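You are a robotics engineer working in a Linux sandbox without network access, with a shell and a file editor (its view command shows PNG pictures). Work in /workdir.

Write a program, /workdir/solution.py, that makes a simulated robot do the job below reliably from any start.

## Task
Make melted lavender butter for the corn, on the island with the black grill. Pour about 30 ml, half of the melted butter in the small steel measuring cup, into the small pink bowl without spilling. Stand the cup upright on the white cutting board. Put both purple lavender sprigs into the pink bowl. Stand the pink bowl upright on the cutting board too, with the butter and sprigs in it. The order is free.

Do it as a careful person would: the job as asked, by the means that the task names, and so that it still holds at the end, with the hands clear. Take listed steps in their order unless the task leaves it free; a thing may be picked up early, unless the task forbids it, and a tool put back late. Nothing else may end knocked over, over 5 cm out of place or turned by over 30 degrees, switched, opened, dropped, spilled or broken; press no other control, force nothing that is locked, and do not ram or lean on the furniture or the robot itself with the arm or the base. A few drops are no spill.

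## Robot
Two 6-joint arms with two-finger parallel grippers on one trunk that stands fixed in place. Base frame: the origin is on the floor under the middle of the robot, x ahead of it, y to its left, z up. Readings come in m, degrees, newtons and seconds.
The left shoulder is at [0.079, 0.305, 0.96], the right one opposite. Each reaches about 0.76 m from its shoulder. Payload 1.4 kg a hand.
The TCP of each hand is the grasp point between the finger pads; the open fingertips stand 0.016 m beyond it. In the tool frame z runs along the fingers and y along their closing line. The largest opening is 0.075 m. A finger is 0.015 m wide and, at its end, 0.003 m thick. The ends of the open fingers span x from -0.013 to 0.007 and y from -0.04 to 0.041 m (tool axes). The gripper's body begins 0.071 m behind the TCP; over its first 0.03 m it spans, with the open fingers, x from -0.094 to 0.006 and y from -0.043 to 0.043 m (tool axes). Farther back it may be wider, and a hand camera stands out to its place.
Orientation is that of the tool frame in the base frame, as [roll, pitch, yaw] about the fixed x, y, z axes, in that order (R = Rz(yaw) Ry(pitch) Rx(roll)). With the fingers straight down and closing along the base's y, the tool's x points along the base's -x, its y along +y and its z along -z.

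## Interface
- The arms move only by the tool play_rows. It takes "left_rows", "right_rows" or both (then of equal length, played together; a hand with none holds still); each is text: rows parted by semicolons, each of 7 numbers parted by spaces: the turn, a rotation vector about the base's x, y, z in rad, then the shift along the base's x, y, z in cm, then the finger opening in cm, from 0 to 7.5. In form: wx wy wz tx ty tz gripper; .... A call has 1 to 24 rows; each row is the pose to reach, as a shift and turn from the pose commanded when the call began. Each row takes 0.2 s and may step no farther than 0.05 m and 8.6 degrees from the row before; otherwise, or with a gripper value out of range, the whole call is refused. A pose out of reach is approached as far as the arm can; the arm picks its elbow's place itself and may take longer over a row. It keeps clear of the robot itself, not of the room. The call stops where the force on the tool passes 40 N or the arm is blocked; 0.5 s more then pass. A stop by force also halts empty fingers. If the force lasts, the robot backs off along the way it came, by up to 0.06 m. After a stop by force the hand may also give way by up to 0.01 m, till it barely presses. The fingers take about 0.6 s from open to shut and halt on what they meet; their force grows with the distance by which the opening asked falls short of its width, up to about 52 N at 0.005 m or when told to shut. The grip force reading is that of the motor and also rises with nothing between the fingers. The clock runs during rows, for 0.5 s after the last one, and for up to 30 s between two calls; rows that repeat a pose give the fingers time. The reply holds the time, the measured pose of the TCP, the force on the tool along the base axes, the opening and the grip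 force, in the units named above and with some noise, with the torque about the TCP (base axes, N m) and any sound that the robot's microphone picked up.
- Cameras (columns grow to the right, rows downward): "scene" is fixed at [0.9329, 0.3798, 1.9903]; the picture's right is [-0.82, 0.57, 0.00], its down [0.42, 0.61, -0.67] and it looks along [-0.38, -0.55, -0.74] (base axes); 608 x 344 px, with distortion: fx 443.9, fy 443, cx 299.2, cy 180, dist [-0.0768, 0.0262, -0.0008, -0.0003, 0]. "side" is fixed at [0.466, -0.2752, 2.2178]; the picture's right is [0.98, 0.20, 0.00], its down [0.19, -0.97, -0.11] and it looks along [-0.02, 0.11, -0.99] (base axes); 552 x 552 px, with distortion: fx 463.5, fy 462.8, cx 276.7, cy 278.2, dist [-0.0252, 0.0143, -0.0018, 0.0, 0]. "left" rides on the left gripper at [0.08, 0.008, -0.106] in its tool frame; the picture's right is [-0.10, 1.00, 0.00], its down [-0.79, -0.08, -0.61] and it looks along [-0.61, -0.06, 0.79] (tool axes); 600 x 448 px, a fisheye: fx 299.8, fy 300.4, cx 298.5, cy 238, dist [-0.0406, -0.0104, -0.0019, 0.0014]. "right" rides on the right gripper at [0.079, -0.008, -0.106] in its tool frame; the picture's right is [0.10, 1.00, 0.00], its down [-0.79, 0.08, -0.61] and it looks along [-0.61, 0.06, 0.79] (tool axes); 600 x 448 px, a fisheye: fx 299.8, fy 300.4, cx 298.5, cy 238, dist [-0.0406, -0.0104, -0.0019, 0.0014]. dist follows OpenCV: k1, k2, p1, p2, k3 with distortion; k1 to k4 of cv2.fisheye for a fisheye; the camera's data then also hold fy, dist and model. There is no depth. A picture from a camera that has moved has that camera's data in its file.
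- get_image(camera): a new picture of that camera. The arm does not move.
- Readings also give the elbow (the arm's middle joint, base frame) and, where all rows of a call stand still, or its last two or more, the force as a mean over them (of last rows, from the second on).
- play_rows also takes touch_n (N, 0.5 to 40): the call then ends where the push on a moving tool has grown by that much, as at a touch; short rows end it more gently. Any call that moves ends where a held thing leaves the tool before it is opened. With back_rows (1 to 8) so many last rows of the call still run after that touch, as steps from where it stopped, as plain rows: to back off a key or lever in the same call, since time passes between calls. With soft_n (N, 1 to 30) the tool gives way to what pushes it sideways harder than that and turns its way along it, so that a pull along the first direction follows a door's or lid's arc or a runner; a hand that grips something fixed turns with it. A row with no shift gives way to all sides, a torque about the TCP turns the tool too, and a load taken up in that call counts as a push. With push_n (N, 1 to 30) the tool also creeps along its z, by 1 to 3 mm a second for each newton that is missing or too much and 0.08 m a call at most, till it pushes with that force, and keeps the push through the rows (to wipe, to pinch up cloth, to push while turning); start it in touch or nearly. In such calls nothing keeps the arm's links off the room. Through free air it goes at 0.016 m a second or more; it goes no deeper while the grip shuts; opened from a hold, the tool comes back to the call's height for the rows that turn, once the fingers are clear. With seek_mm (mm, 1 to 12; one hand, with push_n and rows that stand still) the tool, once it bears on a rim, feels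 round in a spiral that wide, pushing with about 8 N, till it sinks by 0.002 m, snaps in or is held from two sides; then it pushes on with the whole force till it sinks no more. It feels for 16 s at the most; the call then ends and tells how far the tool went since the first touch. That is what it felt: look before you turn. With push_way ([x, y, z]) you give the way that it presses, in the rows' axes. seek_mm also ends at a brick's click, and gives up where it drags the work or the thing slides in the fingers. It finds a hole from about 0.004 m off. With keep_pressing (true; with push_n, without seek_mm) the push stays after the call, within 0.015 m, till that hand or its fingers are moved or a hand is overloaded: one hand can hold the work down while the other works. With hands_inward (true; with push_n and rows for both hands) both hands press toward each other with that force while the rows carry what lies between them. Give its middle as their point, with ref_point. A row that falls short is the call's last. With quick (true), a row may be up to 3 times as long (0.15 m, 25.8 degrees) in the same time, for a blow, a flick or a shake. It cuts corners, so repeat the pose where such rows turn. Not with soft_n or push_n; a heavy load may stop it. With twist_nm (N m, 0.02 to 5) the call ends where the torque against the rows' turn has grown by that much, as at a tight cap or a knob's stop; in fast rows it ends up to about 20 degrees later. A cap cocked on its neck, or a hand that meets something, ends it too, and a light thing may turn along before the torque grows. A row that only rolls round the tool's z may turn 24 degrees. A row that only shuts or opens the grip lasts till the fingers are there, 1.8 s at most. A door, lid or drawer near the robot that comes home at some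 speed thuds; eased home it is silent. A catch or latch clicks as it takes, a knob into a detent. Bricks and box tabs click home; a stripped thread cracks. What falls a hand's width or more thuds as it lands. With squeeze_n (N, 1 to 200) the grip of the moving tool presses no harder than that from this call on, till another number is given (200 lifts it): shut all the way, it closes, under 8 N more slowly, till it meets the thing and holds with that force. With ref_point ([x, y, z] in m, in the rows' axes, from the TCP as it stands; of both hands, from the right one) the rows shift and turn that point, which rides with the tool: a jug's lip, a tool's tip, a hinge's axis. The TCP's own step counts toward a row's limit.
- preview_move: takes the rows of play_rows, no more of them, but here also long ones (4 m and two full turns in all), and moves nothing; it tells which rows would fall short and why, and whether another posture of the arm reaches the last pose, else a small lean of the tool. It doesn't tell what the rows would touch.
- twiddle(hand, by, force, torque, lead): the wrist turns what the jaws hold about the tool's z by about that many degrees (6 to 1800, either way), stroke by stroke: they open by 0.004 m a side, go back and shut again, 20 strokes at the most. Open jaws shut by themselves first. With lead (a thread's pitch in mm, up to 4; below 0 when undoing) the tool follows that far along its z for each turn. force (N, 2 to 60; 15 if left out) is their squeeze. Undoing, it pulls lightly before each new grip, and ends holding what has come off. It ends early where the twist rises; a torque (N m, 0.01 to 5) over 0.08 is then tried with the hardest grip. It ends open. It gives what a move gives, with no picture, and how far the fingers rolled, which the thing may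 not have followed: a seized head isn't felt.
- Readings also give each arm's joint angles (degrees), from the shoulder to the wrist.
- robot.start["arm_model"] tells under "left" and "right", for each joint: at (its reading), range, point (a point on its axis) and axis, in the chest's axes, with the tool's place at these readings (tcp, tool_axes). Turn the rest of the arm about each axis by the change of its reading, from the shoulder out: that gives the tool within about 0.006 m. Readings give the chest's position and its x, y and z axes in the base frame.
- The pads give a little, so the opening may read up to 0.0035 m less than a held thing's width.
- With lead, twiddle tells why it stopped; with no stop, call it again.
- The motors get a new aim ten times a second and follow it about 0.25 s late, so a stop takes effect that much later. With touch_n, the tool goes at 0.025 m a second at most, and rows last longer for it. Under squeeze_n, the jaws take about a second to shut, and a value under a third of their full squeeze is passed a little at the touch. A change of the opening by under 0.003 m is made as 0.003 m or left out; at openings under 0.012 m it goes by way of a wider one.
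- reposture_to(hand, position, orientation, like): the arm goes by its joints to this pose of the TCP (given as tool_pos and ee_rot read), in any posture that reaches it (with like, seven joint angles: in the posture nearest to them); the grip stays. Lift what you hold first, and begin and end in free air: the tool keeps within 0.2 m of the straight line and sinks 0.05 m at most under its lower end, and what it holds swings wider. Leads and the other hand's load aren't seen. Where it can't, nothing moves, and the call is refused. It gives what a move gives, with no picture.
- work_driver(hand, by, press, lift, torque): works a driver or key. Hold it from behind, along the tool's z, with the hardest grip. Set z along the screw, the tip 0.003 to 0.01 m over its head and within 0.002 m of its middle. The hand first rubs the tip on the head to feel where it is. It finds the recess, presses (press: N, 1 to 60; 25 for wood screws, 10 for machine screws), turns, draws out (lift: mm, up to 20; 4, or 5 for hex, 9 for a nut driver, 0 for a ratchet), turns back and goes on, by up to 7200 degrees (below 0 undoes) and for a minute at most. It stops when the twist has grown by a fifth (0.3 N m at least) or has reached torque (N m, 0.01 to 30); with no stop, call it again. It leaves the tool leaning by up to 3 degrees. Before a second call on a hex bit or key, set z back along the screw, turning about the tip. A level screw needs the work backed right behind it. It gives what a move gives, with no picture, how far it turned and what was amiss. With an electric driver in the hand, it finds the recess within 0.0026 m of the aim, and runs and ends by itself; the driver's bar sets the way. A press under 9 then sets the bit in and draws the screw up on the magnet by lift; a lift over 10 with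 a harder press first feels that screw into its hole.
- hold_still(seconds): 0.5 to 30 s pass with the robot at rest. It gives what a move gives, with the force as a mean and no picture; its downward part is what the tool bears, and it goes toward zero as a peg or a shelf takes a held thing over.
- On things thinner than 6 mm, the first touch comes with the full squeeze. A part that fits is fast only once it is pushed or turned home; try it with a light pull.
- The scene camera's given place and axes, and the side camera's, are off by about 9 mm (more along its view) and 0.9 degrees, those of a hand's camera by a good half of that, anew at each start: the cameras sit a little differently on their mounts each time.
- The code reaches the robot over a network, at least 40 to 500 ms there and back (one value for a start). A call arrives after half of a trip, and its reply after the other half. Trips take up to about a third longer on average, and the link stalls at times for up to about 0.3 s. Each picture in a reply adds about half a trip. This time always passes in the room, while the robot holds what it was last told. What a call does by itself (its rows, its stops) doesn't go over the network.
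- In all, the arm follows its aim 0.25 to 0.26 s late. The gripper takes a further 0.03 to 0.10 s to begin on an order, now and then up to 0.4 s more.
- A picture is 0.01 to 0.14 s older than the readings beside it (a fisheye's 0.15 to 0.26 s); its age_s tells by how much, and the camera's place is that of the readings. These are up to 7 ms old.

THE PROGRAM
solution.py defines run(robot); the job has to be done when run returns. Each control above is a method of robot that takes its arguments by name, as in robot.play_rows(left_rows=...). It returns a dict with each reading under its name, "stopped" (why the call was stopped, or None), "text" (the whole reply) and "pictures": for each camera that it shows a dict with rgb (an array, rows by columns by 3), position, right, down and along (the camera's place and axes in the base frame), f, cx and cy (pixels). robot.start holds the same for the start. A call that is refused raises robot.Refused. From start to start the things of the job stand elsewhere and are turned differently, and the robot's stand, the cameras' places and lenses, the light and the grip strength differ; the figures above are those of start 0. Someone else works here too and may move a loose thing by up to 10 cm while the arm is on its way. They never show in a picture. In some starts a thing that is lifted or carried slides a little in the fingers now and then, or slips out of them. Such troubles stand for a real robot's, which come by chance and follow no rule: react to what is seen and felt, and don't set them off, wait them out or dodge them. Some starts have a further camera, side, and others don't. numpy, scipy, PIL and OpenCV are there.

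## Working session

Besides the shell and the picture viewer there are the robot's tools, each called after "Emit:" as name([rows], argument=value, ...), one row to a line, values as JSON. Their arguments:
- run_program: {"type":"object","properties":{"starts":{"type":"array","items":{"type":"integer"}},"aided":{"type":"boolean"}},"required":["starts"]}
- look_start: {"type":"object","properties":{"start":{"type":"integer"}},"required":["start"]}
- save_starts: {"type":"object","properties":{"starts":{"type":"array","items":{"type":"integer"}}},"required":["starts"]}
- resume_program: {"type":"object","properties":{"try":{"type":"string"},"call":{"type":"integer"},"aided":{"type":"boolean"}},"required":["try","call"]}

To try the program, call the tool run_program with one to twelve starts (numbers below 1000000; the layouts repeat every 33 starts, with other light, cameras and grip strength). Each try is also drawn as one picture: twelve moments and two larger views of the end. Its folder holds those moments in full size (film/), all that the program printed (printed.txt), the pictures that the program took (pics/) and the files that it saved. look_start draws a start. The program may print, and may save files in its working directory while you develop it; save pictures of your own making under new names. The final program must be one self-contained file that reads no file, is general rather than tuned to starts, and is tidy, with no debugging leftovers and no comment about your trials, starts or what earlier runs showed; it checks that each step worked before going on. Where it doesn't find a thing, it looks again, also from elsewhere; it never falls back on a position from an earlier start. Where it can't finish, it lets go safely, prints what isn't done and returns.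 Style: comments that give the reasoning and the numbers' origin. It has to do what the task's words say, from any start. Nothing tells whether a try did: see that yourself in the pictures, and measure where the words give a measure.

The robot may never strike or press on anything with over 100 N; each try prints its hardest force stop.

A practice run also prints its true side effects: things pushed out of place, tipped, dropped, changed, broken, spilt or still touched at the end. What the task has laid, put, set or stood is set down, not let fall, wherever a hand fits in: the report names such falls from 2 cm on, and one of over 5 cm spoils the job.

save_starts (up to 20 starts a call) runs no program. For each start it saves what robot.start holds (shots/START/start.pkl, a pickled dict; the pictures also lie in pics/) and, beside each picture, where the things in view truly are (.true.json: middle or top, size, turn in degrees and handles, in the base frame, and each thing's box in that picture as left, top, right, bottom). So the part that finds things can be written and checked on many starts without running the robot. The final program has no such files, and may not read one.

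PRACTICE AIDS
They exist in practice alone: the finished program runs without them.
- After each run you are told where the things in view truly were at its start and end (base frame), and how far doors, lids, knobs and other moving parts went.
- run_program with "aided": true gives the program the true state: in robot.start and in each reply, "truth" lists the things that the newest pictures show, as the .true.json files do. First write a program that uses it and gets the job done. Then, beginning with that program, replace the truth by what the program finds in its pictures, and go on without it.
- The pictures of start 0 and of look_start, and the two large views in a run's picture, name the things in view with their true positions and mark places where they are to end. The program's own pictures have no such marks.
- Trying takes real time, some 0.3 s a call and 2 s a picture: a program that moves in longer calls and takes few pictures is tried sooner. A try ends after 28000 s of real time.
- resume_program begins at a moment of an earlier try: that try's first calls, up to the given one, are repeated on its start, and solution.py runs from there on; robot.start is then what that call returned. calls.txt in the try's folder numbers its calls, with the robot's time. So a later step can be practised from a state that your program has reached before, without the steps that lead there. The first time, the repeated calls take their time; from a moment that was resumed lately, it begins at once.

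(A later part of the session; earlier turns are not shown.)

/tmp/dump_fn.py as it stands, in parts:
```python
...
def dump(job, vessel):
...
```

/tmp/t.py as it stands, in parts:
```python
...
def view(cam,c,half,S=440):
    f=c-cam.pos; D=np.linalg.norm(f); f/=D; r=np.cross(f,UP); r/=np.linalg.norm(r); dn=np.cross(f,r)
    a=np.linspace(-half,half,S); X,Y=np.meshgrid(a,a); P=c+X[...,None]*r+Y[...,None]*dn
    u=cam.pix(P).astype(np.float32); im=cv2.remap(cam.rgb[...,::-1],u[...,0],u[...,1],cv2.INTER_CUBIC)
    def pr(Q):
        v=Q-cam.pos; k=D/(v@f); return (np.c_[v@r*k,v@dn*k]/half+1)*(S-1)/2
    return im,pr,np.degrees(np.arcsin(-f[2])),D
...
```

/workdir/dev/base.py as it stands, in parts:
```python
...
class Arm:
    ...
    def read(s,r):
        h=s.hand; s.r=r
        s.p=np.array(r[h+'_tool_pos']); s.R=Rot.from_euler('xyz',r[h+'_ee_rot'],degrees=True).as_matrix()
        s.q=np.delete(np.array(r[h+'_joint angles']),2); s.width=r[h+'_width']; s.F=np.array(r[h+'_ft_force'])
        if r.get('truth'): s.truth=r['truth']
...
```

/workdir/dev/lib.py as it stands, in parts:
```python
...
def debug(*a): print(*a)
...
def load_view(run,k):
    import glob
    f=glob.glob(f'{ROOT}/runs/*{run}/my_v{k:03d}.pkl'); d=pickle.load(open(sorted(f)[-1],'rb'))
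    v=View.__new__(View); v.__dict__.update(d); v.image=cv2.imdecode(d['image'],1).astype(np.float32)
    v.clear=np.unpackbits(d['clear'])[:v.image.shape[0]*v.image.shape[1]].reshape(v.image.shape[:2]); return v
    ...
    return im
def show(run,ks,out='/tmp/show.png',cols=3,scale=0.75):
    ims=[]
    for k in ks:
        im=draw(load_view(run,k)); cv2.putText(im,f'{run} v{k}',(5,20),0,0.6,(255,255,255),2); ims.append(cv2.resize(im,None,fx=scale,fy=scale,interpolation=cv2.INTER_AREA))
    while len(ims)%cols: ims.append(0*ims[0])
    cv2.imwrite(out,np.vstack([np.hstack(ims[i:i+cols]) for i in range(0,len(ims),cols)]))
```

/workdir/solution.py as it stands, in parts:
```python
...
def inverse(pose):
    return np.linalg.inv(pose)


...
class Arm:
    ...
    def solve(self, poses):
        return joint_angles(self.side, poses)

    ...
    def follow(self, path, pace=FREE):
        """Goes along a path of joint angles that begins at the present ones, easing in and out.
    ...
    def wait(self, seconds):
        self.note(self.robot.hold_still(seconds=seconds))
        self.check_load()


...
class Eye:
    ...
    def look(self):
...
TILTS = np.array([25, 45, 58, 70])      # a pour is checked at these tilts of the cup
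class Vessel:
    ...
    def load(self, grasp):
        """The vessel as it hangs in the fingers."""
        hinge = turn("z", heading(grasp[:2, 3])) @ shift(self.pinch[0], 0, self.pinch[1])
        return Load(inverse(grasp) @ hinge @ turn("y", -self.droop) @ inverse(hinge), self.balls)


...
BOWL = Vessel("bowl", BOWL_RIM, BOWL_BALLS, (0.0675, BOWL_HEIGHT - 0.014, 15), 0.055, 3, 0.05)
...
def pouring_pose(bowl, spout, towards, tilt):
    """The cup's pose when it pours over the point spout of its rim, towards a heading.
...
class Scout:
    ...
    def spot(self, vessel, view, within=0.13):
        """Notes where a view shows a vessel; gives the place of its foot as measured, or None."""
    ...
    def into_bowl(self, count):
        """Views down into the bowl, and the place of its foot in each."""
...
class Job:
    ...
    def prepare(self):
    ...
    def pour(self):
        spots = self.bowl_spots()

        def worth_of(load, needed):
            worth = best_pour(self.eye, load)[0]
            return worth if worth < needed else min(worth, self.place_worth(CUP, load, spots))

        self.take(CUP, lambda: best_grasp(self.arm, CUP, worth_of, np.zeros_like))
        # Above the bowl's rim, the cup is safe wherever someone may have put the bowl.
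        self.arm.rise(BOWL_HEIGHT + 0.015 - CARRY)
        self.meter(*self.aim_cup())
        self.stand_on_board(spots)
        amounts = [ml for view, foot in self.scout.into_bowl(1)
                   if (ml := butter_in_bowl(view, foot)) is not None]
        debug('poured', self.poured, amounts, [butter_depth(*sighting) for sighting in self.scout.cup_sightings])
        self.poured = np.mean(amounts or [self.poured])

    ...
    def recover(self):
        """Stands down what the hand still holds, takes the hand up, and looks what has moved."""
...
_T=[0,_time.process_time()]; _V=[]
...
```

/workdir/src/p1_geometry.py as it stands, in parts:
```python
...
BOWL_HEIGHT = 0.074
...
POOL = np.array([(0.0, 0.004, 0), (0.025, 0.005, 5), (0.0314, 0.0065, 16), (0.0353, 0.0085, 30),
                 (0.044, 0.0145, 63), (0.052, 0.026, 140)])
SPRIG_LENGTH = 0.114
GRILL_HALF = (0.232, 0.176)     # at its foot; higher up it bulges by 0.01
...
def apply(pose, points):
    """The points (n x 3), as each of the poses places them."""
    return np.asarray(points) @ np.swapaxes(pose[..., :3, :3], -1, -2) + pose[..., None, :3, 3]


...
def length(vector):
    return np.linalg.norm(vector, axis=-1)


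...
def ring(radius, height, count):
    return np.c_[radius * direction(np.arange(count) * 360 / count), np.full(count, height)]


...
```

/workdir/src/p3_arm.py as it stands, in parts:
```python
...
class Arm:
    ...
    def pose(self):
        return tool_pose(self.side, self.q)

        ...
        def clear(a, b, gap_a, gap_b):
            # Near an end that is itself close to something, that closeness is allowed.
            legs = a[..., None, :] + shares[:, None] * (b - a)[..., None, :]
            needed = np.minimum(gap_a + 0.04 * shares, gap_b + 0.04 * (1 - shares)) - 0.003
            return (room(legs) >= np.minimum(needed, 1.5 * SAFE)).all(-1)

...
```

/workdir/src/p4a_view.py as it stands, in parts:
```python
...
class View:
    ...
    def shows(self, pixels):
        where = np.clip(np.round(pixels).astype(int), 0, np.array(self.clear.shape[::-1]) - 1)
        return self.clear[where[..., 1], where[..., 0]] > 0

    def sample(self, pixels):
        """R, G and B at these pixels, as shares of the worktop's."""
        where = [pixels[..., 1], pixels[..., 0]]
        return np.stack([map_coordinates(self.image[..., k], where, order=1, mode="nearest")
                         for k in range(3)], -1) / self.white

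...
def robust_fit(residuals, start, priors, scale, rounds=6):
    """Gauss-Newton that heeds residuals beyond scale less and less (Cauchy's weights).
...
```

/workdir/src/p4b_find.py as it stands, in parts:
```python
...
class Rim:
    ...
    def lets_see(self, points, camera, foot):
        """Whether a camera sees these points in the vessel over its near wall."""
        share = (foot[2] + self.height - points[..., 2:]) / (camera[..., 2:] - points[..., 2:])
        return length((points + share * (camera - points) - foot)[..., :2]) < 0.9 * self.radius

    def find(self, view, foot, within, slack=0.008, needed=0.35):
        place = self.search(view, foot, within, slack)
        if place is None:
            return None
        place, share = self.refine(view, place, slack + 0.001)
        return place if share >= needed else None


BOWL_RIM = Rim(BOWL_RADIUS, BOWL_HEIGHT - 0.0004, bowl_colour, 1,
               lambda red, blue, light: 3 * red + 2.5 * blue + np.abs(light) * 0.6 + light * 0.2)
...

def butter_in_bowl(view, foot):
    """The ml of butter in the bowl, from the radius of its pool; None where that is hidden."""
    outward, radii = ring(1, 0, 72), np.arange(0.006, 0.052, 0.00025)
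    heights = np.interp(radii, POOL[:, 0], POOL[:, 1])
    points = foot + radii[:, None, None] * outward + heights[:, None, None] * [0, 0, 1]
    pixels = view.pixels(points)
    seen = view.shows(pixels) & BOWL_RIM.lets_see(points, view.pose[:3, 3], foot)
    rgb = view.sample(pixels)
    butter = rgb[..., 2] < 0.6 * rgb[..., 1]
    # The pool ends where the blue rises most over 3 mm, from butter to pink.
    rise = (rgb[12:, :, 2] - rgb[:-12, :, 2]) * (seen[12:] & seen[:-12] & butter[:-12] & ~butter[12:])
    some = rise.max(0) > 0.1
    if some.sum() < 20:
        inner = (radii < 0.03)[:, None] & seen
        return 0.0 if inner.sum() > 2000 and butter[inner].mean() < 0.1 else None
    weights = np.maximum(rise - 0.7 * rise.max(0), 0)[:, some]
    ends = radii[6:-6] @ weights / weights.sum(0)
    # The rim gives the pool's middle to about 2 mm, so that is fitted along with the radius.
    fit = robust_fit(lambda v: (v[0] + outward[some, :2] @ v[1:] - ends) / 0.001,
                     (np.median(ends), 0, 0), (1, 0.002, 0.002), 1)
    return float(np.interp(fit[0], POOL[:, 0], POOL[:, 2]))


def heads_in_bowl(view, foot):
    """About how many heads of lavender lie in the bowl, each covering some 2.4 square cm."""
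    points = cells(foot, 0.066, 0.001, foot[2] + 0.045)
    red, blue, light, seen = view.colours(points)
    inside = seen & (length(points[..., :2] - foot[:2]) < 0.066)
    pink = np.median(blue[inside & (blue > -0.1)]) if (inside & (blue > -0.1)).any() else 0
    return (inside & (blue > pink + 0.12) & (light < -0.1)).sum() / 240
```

```bash
cd /workdir; python3 - <<'EOF'
s=open('src/p4b_find.py').read()
a=s.index('def butter_in_bowl'); b=s.index('def heads_in_bowl')
s=s[:a]+'''def pool_radius(view, foot):
    """The radius of the pool of butter in the bowl; None where its edge is hidden."""
    outward, radii = ring(1, 0, 72), np.arange(0.006, 0.056, 0.00025)
    heights = np.interp(radii, POOL[:, 0], POOL[:, 1])
    points = foot + radii[:, None, None] * outward + heights[:, None, None] * [0, 0, 1]
    pixels = view.pixels(points)
    seen = view.shows(pixels) & BOWL_RIM.lets_see(points, view.pose[:3, 3], foot)
    red, green, blue = np.moveaxis(view.sample(pixels), -1, 0)
    butter = seen & (blue < 0.6 * green)
    # The pool ends where the blue rises most over 3 mm, from butter to pink. It also rises at
    # a lamp's glare on the pool, but that is brighter and mostly has more butter beyond it.
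    beyond = np.logical_or.accumulate(butter[::-1])[::-1]
    rise = ((blue[12:] - blue[:-12]) * (butter[:-12] & seen[12:] & ~beyond[12:])
            * (red[12:] < 1.15 * red[:-12]))
    some = rise.max(0) > 0.1
    if some.sum() < 24:
        inner = (radii < 0.03)[:, None] & seen
        return 0.0 if inner.sum() > 2000 and butter[inner].mean() < 0.1 else None
    weights = np.maximum(rise - 0.7 * rise.max(0), 0)[:, some]
    ends = radii[6:-6] @ weights / weights.sum(0)
    # The rim gives the pool's middle to about 2 mm, so that is fitted along with the radius.
    fit = robust_fit(lambda v: (v[0] + outward[some, :2] @ v[1:] - ends) / 0.001,
                     (np.median(ends), 0, 0), (1, 0.002, 0.002), 0.7)
    debug('pool', some.sum(), fit, np.median(np.abs(fit[0] + outward[some, :2] @ fit[1:] - ends)))
    return fit[0]


'''+s[b:]
open('src/p4b_find.py','w').write(s)
s=open('src/p1_geometry.py').read()
a=s.index('POOL = '); b=s.index('SPRIG_LENGTH')
s=s[:a]+'''POOL = np.array([(0.0, 0.007, 0), (0.0255, 0.008, 2), (0.031, 0.0105, 8.5), (0.0357, 0.013, 18),
                 (0.0387, 0.0157, 30), (0.044, 0.0215, 61), (0.052, 0.031, 130)])
'''+s[b:]
open('src/p1_geometry.py','w').write(s)
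EOF
cd dev; cat > /tmp/p1.py <<'EOF'
from lib import *
import lib
out=[]
lib.debug=lambda *a: out.append(a)
for run,ks in (('017_start125',list(range(14,20))+[23]),('017_start115',list(range(13,20))+[22]),('017_start117',list(range(13,19))+[21]),('017_start101',list(range(13,23))+[25]),('017_start105',range(14,30))):
    for k in ks:
        v=load_view(run,k)
        if 'bowl' not in v.at: continue
        foot=BOWL_RIM.find(v,v.at['bowl'][:3,3],0.13,0.004,0.25)
        tilt=np.degrees(np.arccos((v.tool@v.load)[2,2])) if v.load is not None else 0
        out.clear()
        r=None if foot is None else pool_radius(v,foot)
        print(run,k,round(tilt,1),'nofoot' if foot is None else r and round(r*1000,2), r and round(np.interp(r,POOL[:,0],POOL[:,2]),1), *(out[0][1:] if out else ()))
EOF
python3 /tmp/p1.py 2>&1 || (cp /tmp/p1.py p1tmp.py; python3 p1tmp.py; rm p1tmp.py)
```

```text
Traceback (most recent call last):
  File "/tmp/p1.py", line 1, in <module>
    from lib import *
ModuleNotFoundError: No module named 'lib'
017_start125 14 46.1 0.0 0.0
017_start125 15 46.1 10.98 0.9 32 [0.011  0.0023 0.0046] 0.0020357749383999903
017_start125 16 49.9 29.86 7.1 45 [ 0.0299 -0.      0.0004] 0.000394677874708229
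017_start125 17 50.0 30.49 7.9 44 [ 0.0305 -0.0009 -0.    ] 0.00018529714757328092
017_start125 18 50.0 30.8 8.3 44 [ 0.0308 -0.0008 -0.0003] 0.000262873891613169
017_start125 19 54.2 33.6 13.8 44 [0.0336 0.     0.0001] 0.00034362736855248974
017_start125 23 0 35.53 17.7 72 [0.0355 0.0006 0.0002] 0.00027583836964726813
017_start115 13 45.7 None None
017_start115 14 45.7 10.4 0.8 25 [ 0.0104 -0.002  -0.003 ] 0.000821493698485316
017_start115 15 49.7 30.72 8.2 42 [ 0.0307 -0.0019 -0.0003] 0.0003121120932405956
017_start115 16 49.7 30.81 8.3 39 [ 0.0308 -0.0017 -0.0003] 0.00021267132929940133
017_start115 17 54.0 33.84 14.2 42 [ 0.0338 -0.001   0.0001] 0.00021931705635395288
017_start115 18 58.3 36.65 21.8 42 [ 0.0366 -0.0007 -0.    ] 0.0001800531142342951
017_start115 19 58.3 35.28 17.2 42 [ 0.0353 -0.0005  0.0002] 0.00021220042718437387
017_start115 22 0 39.47 34.5 72 [ 0.0395 -0.0006 -0.0004] 0.00020206249358710113
017_start117 13 45.8 None None
017_start117 14 45.8 None None
017_start117 15 50.1 30.85 8.3 41 [ 0.0309 -0.0012  0.0004] 0.0001807473223201725
017_start117 16 50.2 31.06 8.6 41 [0.0311 0.0001 0.0008] 0.0003178594417193939
017_start117 17 50.2 30.98 8.5 40 [ 0.031  -0.001  -0.0004] 0.00041711843229430903
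017_start117 18 53.8 34.32 15.2 43 [ 0.0343 -0.0006  0.0009] 0.00020735533717936017
017_start117 21 0 36.0 19.2 72 [0.036  0.0009 0.0003] 0.00030726334290196583
017_start101 13 45.9 12.87 1.0 51 [ 0.0129  0.003  -0.005 ] 0.00044026111781445866
017_start101 14 45.9 20.53 1.6 44 [ 0.0205  0.0028 -0.0025] 0.00038316826034808654
017_start101 15 45.9 19.99 1.6 45 [ 0.02    0.0005 -0.0014] 0.00013261474144419735
017_start101 16 50.1 30.59 8.0 42 [ 0.0306 -0.0007 -0.0009] 0.0001618017587303646
017_start101 17 50.1 30.61 8.0 42 [ 0.0306 -0.0005 -0.0006] 0.00019306832921432877
017_start101 18 54.1 32.82 12.2 42 [ 0.0328 -0.0004 -0.0003] 0.00020866582500282324
017_start101 19 54.1 32.97 12.5 41 [ 0.033  -0.0006 -0.0002] 0.0002567595865076225
017_start101 20 54.1 33.22 13.0 42 [ 0.0332 -0.0007 -0.0004] 0.00019584531272548444
017_start101 21 54.1 33.24 13.0 41 [ 0.0332 -0.0007 -0.0005] 0.00017556934255402723
017_start101 22 55.0 34.83 16.2 44 [ 0.0348 -0.     -0.    ] 0.0002483315377740346
017_start101 25 0 37.18 23.9 72 [0.0372 0.0001 0.0001] 0.00023307804092037934
017_start105 14 49.8 23.82 1.9 28 [ 0.0238 -0.0013  0.0027] 0.00022980653108537613
017_start105 15 49.8 None None
017_start105 16 0 None None
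017_start105 17 0 nofoot None
017_start105 18 0 20.45 1.6 32 [ 0.0204 -0.0016 -0.0004] 0.00010839275521029763
017_start105 19 0 nofoot None
017_start105 20 0 nofoot None
017_start105 21 0 nofoot None
017_start105 22 0 None None
017_start105 23 0 nofoot None
017_start105 24 24.5 20.29 1.6 37 [ 0.0203 -0.0005  0.0013] 7.136726407321048e-05
017_start105 25 37.9 24.42 1.9 49 [ 0.0244 -0.0007  0.0017] 0.00024484804550108097
017_start105 26 42.1 24.41 1.9 52 [ 0.0244 -0.0007  0.0016] 0.0002452180692447386
017_start105 27 45.9 24.57 1.9 53 [ 0.0246 -0.0008  0.0014] 0.00022237731173537986
017_start105 28 50.2 31.09 8.7 50 [ 0.0311 -0.0007  0.0003] 0.00026121390844911427
017_start105 29 50.2 31.19 8.9 50 [ 0.0312 -0.0009  0.0003] 0.00034335912170258345/workdir/src/p4a_view.py:94: RuntimeWarning: invalid value encountered in divide
  r, g, b = np.moveaxis((rgb[:, :-4] - rgb[:, 4:]) / rgb.mean((1, 2), keepdims=True), -1, 0)
```

```bash
cd /workdir/dev; cat > p1tmp.py <<'EOF'
from lib import *
import lib
out=[]
lib.debug=lambda *a: out.append(a)
P0=lib.POOL.copy()
for h in (0.004,0.007,0.010,0.013):
  lib.POOL=P0.copy(); lib.POOL[:,1]=h
  print('h',h)
  for run,ks in (('018_start125',range(6)),('019_start125',[0]),('022_start125',[]),('017_start125',[19,23]),('017_start105',[18,24,25,26,27]),('017_start115',[18,19,22])):
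    for k in ks:
        v=load_view(run,k)
        foot=BOWL_RIM.find(v,v.at['bowl'][:3,3],0.13,0.004,0.25)
        out.clear()
        r=None if foot is None else pool_radius(v,foot)
        if not r: continue
        d=foot+[0,0,h]-v.pose[:3,3]; u=d[:2]/length(d[:2]); fit=out[0][2]
        print(' ',run,k,'elev %.0f dist %.3f'%(np.degrees(np.arctan2(-d[2],length(d[:2]))),length(d)),'r %.2f'%(r*1000),'n',out[0][1],'far %.2f side %.2f'%(1000*fit[1:]@u,1000*(fit[1]*u[1]-fit[2]*u[0])),'res %.2f'%(1000*out[0][3]),'footz %.4f'%foot[2])
EOF
python3 p1tmp.py
```

```text
h 0.004
  018_start125 0 elev 63 dist 0.302 r 36.49 n 72 far 4.77 side 0.16 res 0.24 footz 0.9227
  018_start125 1 elev 63 dist 0.309 r 36.35 n 72 far 4.96 side 0.35 res 0.25 footz 0.9216
  018_start125 2 elev 65 dist 0.284 r 36.66 n 68 far 3.87 side -0.05 res 0.23 footz 0.9203
  018_start125 3 elev 66 dist 0.301 r 36.53 n 72 far 4.40 side -0.15 res 0.21 footz 0.9223
  018_start125 4 elev 63 dist 0.274 r 36.64 n 72 far 4.68 side -0.16 res 0.29 footz 0.9239
  018_start125 5 elev 49 dist 0.228 r 37.69 n 38 far 5.11 side -0.51 res 0.50 footz 0.9240
  019_start125 0 elev 49 dist 0.209 r 30.50 n 39 far 5.51 side -0.32 res 0.18 footz 0.9245
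  017_start125 19 elev 49 dist 0.195 r 35.15 n 34 far 6.09 side -0.12 res 0.46 footz 0.9252
  017_start125 23 elev 62 dist 0.264 r 36.80 n 72 far 5.31 side -0.07 res 0.26 footz 0.9232
  017_start105 18 elev 45 dist 0.331 r 21.23 n 28 far 1.63 side -0.89 res 0.11 footz 0.9223
  017_start105 24 elev 46 dist 0.208 r 21.07 n 32 far 2.73 side -1.55 res 0.12 footz 0.9242
  017_start105 25 elev 50 dist 0.210 r 24.97 n 47 far 2.73 side -1.84 res 0.24 footz 0.9237
  017_start105 26 elev 50 dist 0.209 r 24.93 n 48 far 2.70 side -1.70 res 0.26 footz 0.9236
  017_start105 27 elev 51 dist 0.208 r 25.09 n 51 far 2.66 side -1.58 res 0.26 footz 0.9237
  017_start115 18 elev 49 dist 0.217 r 38.74 n 34 far 6.60 side 0.19 res 0.45 footz 0.9206
  017_start115 19 elev 49 dist 0.217 r 37.16 n 32 far 5.75 side -0.13 res 0.32 footz 0.9208
  017_start115 22 elev 65 dist 0.276 r 41.07 n 72 far 5.14 side 0.10 res 0.27 footz 0.9215
h 0.007
  018_start125 0 elev 63 dist 0.300 r 36.18 n 72 far 3.23 side 0.15 res 0.26 footz 0.9227
  018_start125 1 elev 63 dist 0.306 r 36.07 n 72 far 3.42 side 0.34 res 0.24 footz 0.9216
  018_start125 2 elev 65 dist 0.282 r 36.31 n 69 far 2.49 side -0.04 res 0.24 footz 0.9203
  018_start125 3 elev 65 dist 0.298 r 36.22 n 72 far 3.02 side -0.16 res 0.18 footz 0.9223
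  018_start125 4 elev 62 dist 0.271 r 36.30 n 72 far 3.13 side -0.14 res 0.28 footz 0.9239
  018_start125 5 elev 48 dist 0.225 r 36.95 n 38 far 2.92 side -0.66 res 0.40 footz 0.9240
  019_start125 0 elev 48 dist 0.207 r 30.15 n 41 far 2.68 side -0.25 res 0.18 footz 0.9245
  017_start125 19 elev 49 dist 0.193 r 34.63 n 36 far 3.66 side -0.05 res 0.31 footz 0.9252
  017_start125 23 elev 62 dist 0.262 r 36.44 n 72 far 3.69 side -0.05 res 0.26 footz 0.9232
  017_start105 18 elev 45 dist 0.329 r 20.65 n 31 far -0.91 side -0.82 res 0.11 footz 0.9223
  017_start105 24 elev 46 dist 0.206 r 20.61 n 35 far -0.05 side -1.43 res 0.08 footz 0.9242
  017_start105 25 elev 49 dist 0.208 r 24.54 n 49 far 0.19 side -1.74 res 0.28 footz 0.9237
  017_start105 26 elev 50 dist 0.207 r 24.55 n 50 far 0.16 side -1.60 res 0.28 footz 0.9236
  017_start105 27 elev 50 dist 0.206 r 24.70 n 53 far 0.13 side -1.53 res 0.24 footz 0.9237
  017_start115 18 elev 48 dist 0.215 r 38.14 n 34 far 4.34 side 0.13 res 0.16 footz 0.9206
  017_start115 19 elev 48 dist 0.215 r 36.60 n 34 far 3.39 side -0.11 res 0.17 footz 0.9208
  017_start115 22 elev 64 dist 0.273 r 40.69 n 72 far 3.75 side 0.10 res 0.24 footz 0.9215
h 0.01
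  018_start125 0 elev 62 dist 0.297 r 35.84 n 72 far 1.67 side 0.17 res 0.23 footz 0.9227
  018_start125 1 elev 62 dist 0.303 r 35.75 n 72 far 1.86 side 0.32 res 0.25 footz 0.9216
  018_start125 2 elev 65 dist 0.279 r 35.92 n 68 far 1.07 side -0.06 res 0.24 footz 0.9203
  018_start125 3 elev 65 dist 0.296 r 35.87 n 72 far 1.65 side -0.15 res 0.17 footz 0.9223
  018_start125 4 elev 62 dist 0.269 r 35.90 n 72 far 1.59 side -0.15 res 0.28 footz 0.9239
  018_start125 5 elev 48 dist 0.223 r 36.22 n 40 far 0.44 side -0.71 res 0.32 footz 0.9240
  019_start125 0 elev 48 dist 0.205 r 29.58 n 43 far 0.03 side -0.24 res 0.16 footz 0.9245
  017_start125 19 elev 48 dist 0.190 r 34.04 n 39 far 1.33 side -0.04 res 0.32 footz 0.9252
  017_start125 23 elev 62 dist 0.259 r 36.05 n 72 far 2.10 side -0.06 res 0.23 footz 0.9232
  017_start105 18 elev 44 dist 0.326 r 19.81 n 34 far -3.32 side -0.77 res 0.13 footz 0.9223
  017_start105 24 elev 45 dist 0.204 r 19.75 n 39 far -2.44 side -1.24 res 0.09 footz 0.9242
  017_start105 25 elev 49 dist 0.206 r 23.85 n 51 far -2.12 side -1.54 res 0.28 footz 0.9237
  017_start105 26 elev 49 dist 0.204 r 23.90 n 52 far -2.16 side -1.46 res 0.33 footz 0.9236
  017_start105 27 elev 50 dist 0.204 r 24.10 n 55 far -2.22 side -1.45 res 0.27 footz 0.9237
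  017_start115 18 elev 48 dist 0.213 r 37.54 n 37 far 1.72 side 0.13 res 0.16 footz 0.9206
  017_start115 19 elev 48 dist 0.212 r 35.96 n 35 far 0.87 side -0.08 res 0.18 footz 0.9208
  017_start115 22 elev 64 dist 0.270 r 40.26 n 72 far 2.33 side 0.12 res 0.21 footz 0.9215
h 0.013
  018_start125 0 elev 62 dist 0.294 r 35.45 n 72 far 0.11 side 0.14 res 0.25 footz 0.9227
  018_start125 1 elev 62 dist 0.301 r 35.36 n 72 far 0.28 side 0.31 res 0.28 footz 0.9216
  018_start125 2 elev 64 dist 0.276 r 35.50 n 69 far -0.35 side -0.06 res 0.24 footz 0.9203
  018_start125 3 elev 65 dist 0.293 r 35.49 n 72 far 0.23 side -0.15 res 0.18 footz 0.9223
  018_start125 4 elev 62 dist 0.266 r 35.48 n 72 far 0.02 side -0.17 res 0.26 footz 0.9239
  018_start125 5 elev 47 dist 0.221 r 35.40 n 42 far -2.03 side -0.72 res 0.30 footz 0.9240
  019_start125 0 elev 47 dist 0.203 r 28.78 n 45 far -2.47 side -0.19 res 0.14 footz 0.9245
  017_start125 19 elev 47 dist 0.188 r 33.24 n 41 far -1.15 side -0.10 res 0.38 footz 0.9252
  017_start125 23 elev 61 dist 0.257 r 35.62 n 72 far 0.48 side -0.07 res 0.26 footz 0.9232
  017_start105 18 elev 44 dist 0.324 r 18.57 n 38 far -5.38 side -0.75 res 0.15 footz 0.9223
  017_start105 24 elev 45 dist 0.202 r 18.55 n 42 far -4.61 side -1.17 res 0.08 footz 0.9242
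  017_start105 25 elev 48 dist 0.203 r 22.94 n 53 far -4.30 side -1.36 res 0.25 footz 0.9237
  017_start105 26 elev 49 dist 0.202 r 23.02 n 54 far -4.34 side -1.29 res 0.30 footz 0.9236
  017_start105 27 elev 49 dist 0.201 r 23.33 n 55 far -4.50 side -1.35 res 0.28 footz 0.9237
  017_start115 18 elev 47 dist 0.210 r 36.77 n 39 far -0.79 side 0.10 res 0.20 footz 0.9206
  017_start115 19 elev 47 dist 0.210 r 35.14 n 37 far -1.54 side -0.09 res 0.27 footz 0.9208
  017_start115 22 elev 64 dist 0.268 r 39.82 n 72 far 0.88 side 0.11 res 0.25 footz 0.9215
```

```bash
cd /workdir/dev; cat > /tmp/crops.py <<'EOF'
import sys; sys.path.insert(0,'/workdir/dev')
from lib import *
def bowls(items,size=300,cols=4,half=0.085,zoom=True):
    ims=[]
    for run,k in items:
        v=load_view(run,k); im=np.ascontiguousarray(v.image[...,::-1].astype(np.uint8))
        P=v.pixels(apply(v.at['bowl'],np.r_[ring(half,BOWL_HEIGHT,16),ring(0.04,0,8)])); c=(P.min(0)+P.max(0))/2; h=np.ptp(P,axis=0).max()/2
        s=size/(2*h); M=np.array([[s,0,size/2-s*c[0]],[0,s,size/2-s*c[1]]]); im=cv2.warpAffine(im,M,(size,size),flags=cv2.INTER_CUBIC)
        cv2.putText(im,f'{run[:3]} {run[-3:]} v{k}',(5,20),0,0.6,(255,255,255),2); ims.append(im)
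    while len(ims)%cols: ims.append(0*ims[0])
    cv2.imwrite('/tmp/show.png',np.vstack([np.hstack(ims[i:i+cols]) for i in range(0,len(ims),cols)]))
EOF
python3 -c "
import sys; sys.path.insert(0,'/tmp')
from crops import *
bowls([('018_start125',4),('018_start125',5),('019_start125',0),('017_start125',19),('017_start105',18),('017_start105',24),('017_start105',25),('017_start105',27)],320)"
```

```text
(no output)
```

View /tmp/show.png

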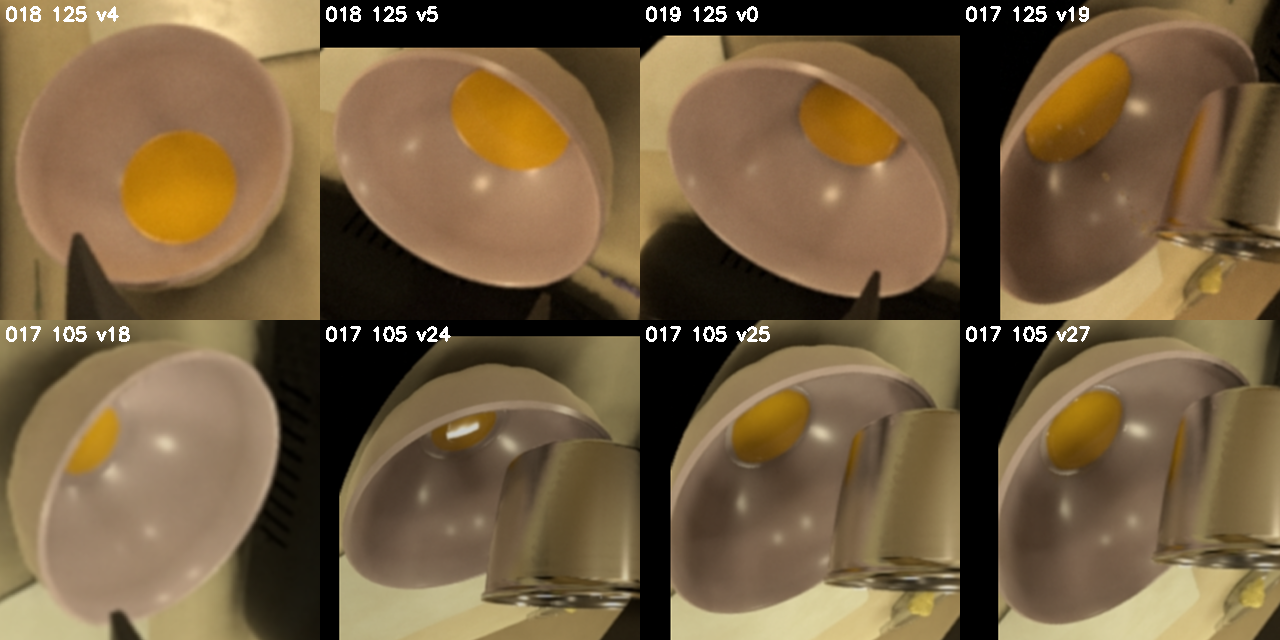

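```bash
cd /workdir/dev; cat /tmp/dump_fn.py > /tmp/e1.py; cat >> /tmp/e1.py <<'EOF'

def exp(job):
    for n in range(2):
        for view, foot in job.scout.into_bowl(2):
            print('pool', _T[0], pool_radius(view, foot))
        for i in range(3):
            view = job.eye.look(); foot = job.scout.spot(BOWL, view)
            print('same', _T[0], pool_radius(view, foot))
        job.arm.wait(20)
EOF
python3 mkexp.py 017_start125 23 /tmp/e1.py; sed -i 's/amounts = \[ml for view/amounts = [ml for view/' ../solution.py
```

```text
(no output)
```

Emit:
resume_program(try="017_start125", call=96)

```text
start 125: the program ran to its end; ended at 282 s after 29 calls; force stops 0; side effects: none; picture: runs/023_start125/film.png
truly, at the start (base frame, m): measuring cup middle [0.492, -0.152, 0.946], turned -57.0 degrees; small bowl middle [0.534, 0.058, 0.957], turned 90.0 degrees; cutting board top [0.766, -0.152, 0.924], turned 90.0 degrees; lavender sprig middle [0.453, 0.165, 0.924], turned 179.0 degrees; pink bowl top [0.534, 0.058, 0.927], turned 90.0 degrees; lavender sprig middle [0.39, 0.076, 0.924], turned -7.0 degrees; corn cob middle [0.478, 0.348, 1.077], turned -90.0 degrees; corn cob middle [0.554, 0.376, 1.076], turned 90.0 degrees; dish towel middle [0.499, -0.454, 0.938], its own corners [[0.574, -0.417, 0.934], [0.573, -0.488, 0.927], [0.592, -0.487, 0.939], [0.604, -0.44, 0.926]], 20% lying open; grill plate middle [0.592, 0.378, 1.048], turned 90.0 degrees; electric grill middle [0.592, 0.378, 0.98], turned 90.0 degrees; chicken drumstick middle [0.629, 0.296, 1.066]; jar cap middle [0.575, -0.359, 1.032], turned 117.0 degrees; lavender jar middle [0.575, -0.359, 0.976], turned 117.0 degrees; teaspoon middle [0.375,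 -0.083, 0.928], turned -83.0 degrees; chicken thigh middle [0.653, 0.468, 1.066]
truly, at the end (base frame, m): measuring cup middle [0.73, -0.343, 0.95], turned -20.0 degrees; small bowl middle [0.534, 0.058, 0.957], turned 90.0 degrees; cutting board top [0.766, -0.152, 0.924], turned 90.0 degrees; lavender sprig middle [0.453, 0.165, 0.924], turned 179.0 degrees; pink bowl top [0.534, 0.058, 0.927], turned 90.0 degrees; lavender sprig middle [0.39, 0.076, 0.924], turned -7.0 degrees; teaspoon middle [0.375, -0.083, 0.928], turned -83.0 degrees; cutting board middle [0.766, -0.152, 0.922], turned 89.0 degrees; jar cap middle [0.575, -0.359, 1.032], turned 117.0 degrees; lavender jar middle [0.575, -0.359, 0.976], turned 117.0 degrees; chicken drumstick middle [0.629, 0.296, 1.066]; chicken thigh middle [0.702, 0.291, 1.065]; corn cob middle [0.554, 0.376, 1.076], turned 90.0 degrees; corn cob middle [0.478, 0.348, 1.077], turned -90.0 degrees; grill plate middle [0.592, 0.378, 1.048], turned 90.0 degrees; dish towel middle [0.499, -0.454, 0.938], its own corners [[0.574, -0.417, 0.934], [0.573, -0.488, 0.927], [0.592, -0.487, 0.939], [0.604, -0.44, 0.926]], 20% lying open
pool 214.0 0.029906637211834633
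pool 214.0 0.030097263371385886
same 215.9 0.03010446238561463
same 217.4 0.03007094204507019
same 219.1 0.03010048418037639
pool 256.2 0.030251783080364192
pool 256.2 0.02984791138476781
same 257.9 0.02988049493132013
same 259.6 0.02989446046399519
same 261.2 0.029801457963998176
```

```bash
cd /workdir/dev; cat > p1tmp.py <<'EOF'
from lib import *
import lib,glob,warnings
warnings.simplefilter('ignore')
out=[]
lib.debug=lambda *a: out.append(a)
for run in ('012_start0','013_start100','013_start101','013_start103','013_start104','013_start105','017_start101','017_start105','017_start115','017_start117','017_start125'):
    n=len(glob.glob(f'../runs/{run}/my_v*')); s=run+': '
    for k in range(12,min(n,44)):
        v=load_view(run,k)
        if 'bowl' not in v.at: continue
        foot=BOWL_RIM.find(v,v.at['bowl'][:3,3],0.1,0.004,0.3)
        if foot is None: continue
        tilt=np.degrees(np.arccos((v.tool@v.load)[2,2])) if v.load is not None and 'cup' not in v.at else 0
        out.clear(); r=pool_radius(v,foot)
        if r: s+=f'v{k}'+(f'@{tilt:.0f}' if tilt else '')+f' {r*1000:.1f}({out[0][1]}) '
    print(s)
EOF
python3 p1tmp.py
```

```text
012_start0: v14@50 28.5(58) v15@50 28.7(59) v16@54 31.7(58) v17@54 32.1(58) v18@54 32.5(56) v19@54 32.6(56) v20@56 34.4(55) v24 38.3(60) v25 38.0(60) v26 38.4(50) v27 38.0(43) v28 34.5(44) v32 34.3(48) 
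013_start100: v14@50 19.4(72) v15@50 19.7(72) v16@54 31.3(49) v17@54 31.0(48) v18@58 34.1(48) v19@58 33.3(48) v20@61 35.9(50) v24 39.7(62) v25 39.2(51) v27 39.6(33) v28 39.4(52) v31 39.1(47) v32 38.6(39) v33 35.1(31) v34 35.7(40) v37 35.6(40) 
013_start101: v15@50 30.4(40) v16@50 30.5(40) v17@54 32.6(40) v18@54 32.8(40) v19@56 33.0(38) v20@56 33.3(38) v21@57 34.5(42) v25 38.4(46) v26 38.0(25) v30 37.8(52) v32 38.0(30) v33 34.3(41) v35 33.6(24) v37 34.1(49) 
013_start103: v14@50 25.8(24) v15@50 26.5(24) v16@50 26.2(25) v23 35.2(43) v25 35.4(64) v27 35.5(52) v28 34.9(35) v29 34.7(26) v33 35.5(55) 
013_start104: v14@49 25.1(58) v15@49 25.1(58) v16@54 33.3(52) v17@54 33.4(52) v18@54 33.4(49) v19@56 33.5(53) v20@56 33.7(53) v21@57 34.3(52) v23 38.0(28) v24 37.5(72) v25 38.6(52) v27 37.5(40) v28 37.3(42) v29 33.8(35) v30 34.0(32) v33 33.2(31) 
013_start105: v13@46 16.9(30) v14@46 21.5(32) v15@50 30.7(29) v16@50 30.8(29) v17@53 33.6(25) v21 36.4(35) v22 36.3(27) v24 35.6(27) v25 35.6(37) v26 34.4(56) 
017_start101: v13@46 12.9(51) v14@46 20.5(44) v15@46 20.0(45) v16@50 30.6(42) v17@50 30.6(42) v18@54 32.8(42) v19@54 33.0(41) v20@54 33.2(42) v21@54 33.2(41) v22@55 34.8(44) v25 37.2(72) v27 37.6(34) v39 34.0(39) v40 34.0(69) v41 34.2(71) 
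017_start105: v14@50 23.8(28) v18 20.4(32) v24@25 20.3(37) v25@38 24.4(49) v26@42 24.4(52) v27@46 24.6(53) v28@50 31.1(50) v29@50 31.2(50) v30@54 34.5(53) v31 36.6(24) v33 36.2(72) v35 36.7(35) v37 32.9(26) v39 32.8(40) v40 32.5(38) v41 32.6(31) v42 32.2(28) 
017_start115: v14@46 10.4(25) v15@50 30.7(42) v16@50 30.8(39) v17@54 33.8(42) v18@58 36.6(42) v19@58 35.3(42) v22 39.5(72) v24 39.6(65) v30 38.7(29) v32 38.9(40) v33 34.2(32) v34 33.2(40) v35 35.1(35) v36 35.5(43) v37 35.5(68) v38 35.7(72) v39 35.8(72) v40 35.5(43) v42 34.5(33) 
017_start117: v15@50 30.9(41) v16@50 31.1(41) v17@50 31.0(40) v18@54 34.3(43) v21 36.0(72) v23 36.1(31) v24 35.6(30) v27 36.3(36) v28 36.3(36) v29 30.7(32) v33 32.8(52) v34 32.9(72) v35 32.6(71) 
017_start125: v15@46 11.0(32) v16@50 29.9(45) v17@50 30.5(44) v18@50 30.8(44) v19@54 33.6(44) v23 35.5(72) v32 35.0(34) v33 31.3(29) v36 31.6(29) v37 32.1(36) v38 32.4(72) v39 32.3(69) v43 32.0(24) 
```

```bash
cd /workdir/dev; python3 build.py; cat /tmp/dump_fn.py >> ../solution.py; cat >> ../solution.py <<'EOF'

def _meter(self, spout, towards):
    arm, bowl = self.arm, self.world.at["bowl"]
    tilt = TILTS[0]
    last = 57 + (int(abs(self.world.board[1]) * 10000) % 4) * 2.5
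    def tip(to, pace):
        nonlocal tilt
        cups = pouring_pose(bowl, spout, towards, np.linspace(tilt, to, 12))
        path = arm.solve(cups @ inverse(arm.load.pose))
        tilt = to
        arm.follow(path + np.linspace(1, 0, 12)[:, None] * (arm.q - path[0]), pace)
    for to in np.arange(42, last + 0.1, 2.5):
        tip(to, (0.005, 1.5))
        arm.wait(2.5)
        for _ in range(2 if to == last else 1):
            view = self.eye.look()
            foot = BOWL_RIM.find(view, bowl[:3, 3], 0.13, 0.004, 0.25)
            r = None if foot is None else pool_radius(view, foot)
            debug('meter', round(tilt, 1), round(float(np.degrees(np.arccos((arm.pose @ arm.load.pose)[2, 2]))), 1), 'nofoot' if foot is None else r)
            arm.wait(1)
    tip(TILTS[0], (0.01, 3.5))
    arm.wait(2)
    self.poured = 30
Job.meter = _meter
def butter_in_bowl(view, foot):
    r = pool_radius(view, foot)
    debug('top', r)
    return 30

def run(robot):
    job = Job(robot)
    job.prepare()
    job.world.posts = [np.r_[job.world.board[:2] + [-0.191, -0.207], 0.045, 1.05], np.r_[job.world.board[:2] + [-0.09, -0.358], 0.065, 1.045]]
    for _ in range(3):
        try:
            job.pour()
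            break
        except job.troubles as t:
            debug('TROUBLE', t); job.recover()
    for view, foot in job.scout.into_bowl(2):
        butter_in_bowl(view, foot)
    dump(job, BOWL)
EOF
python3 -c "import ast;ast.parse(open('/workdir/solution.py').read())"
```

```text
(no output)
```

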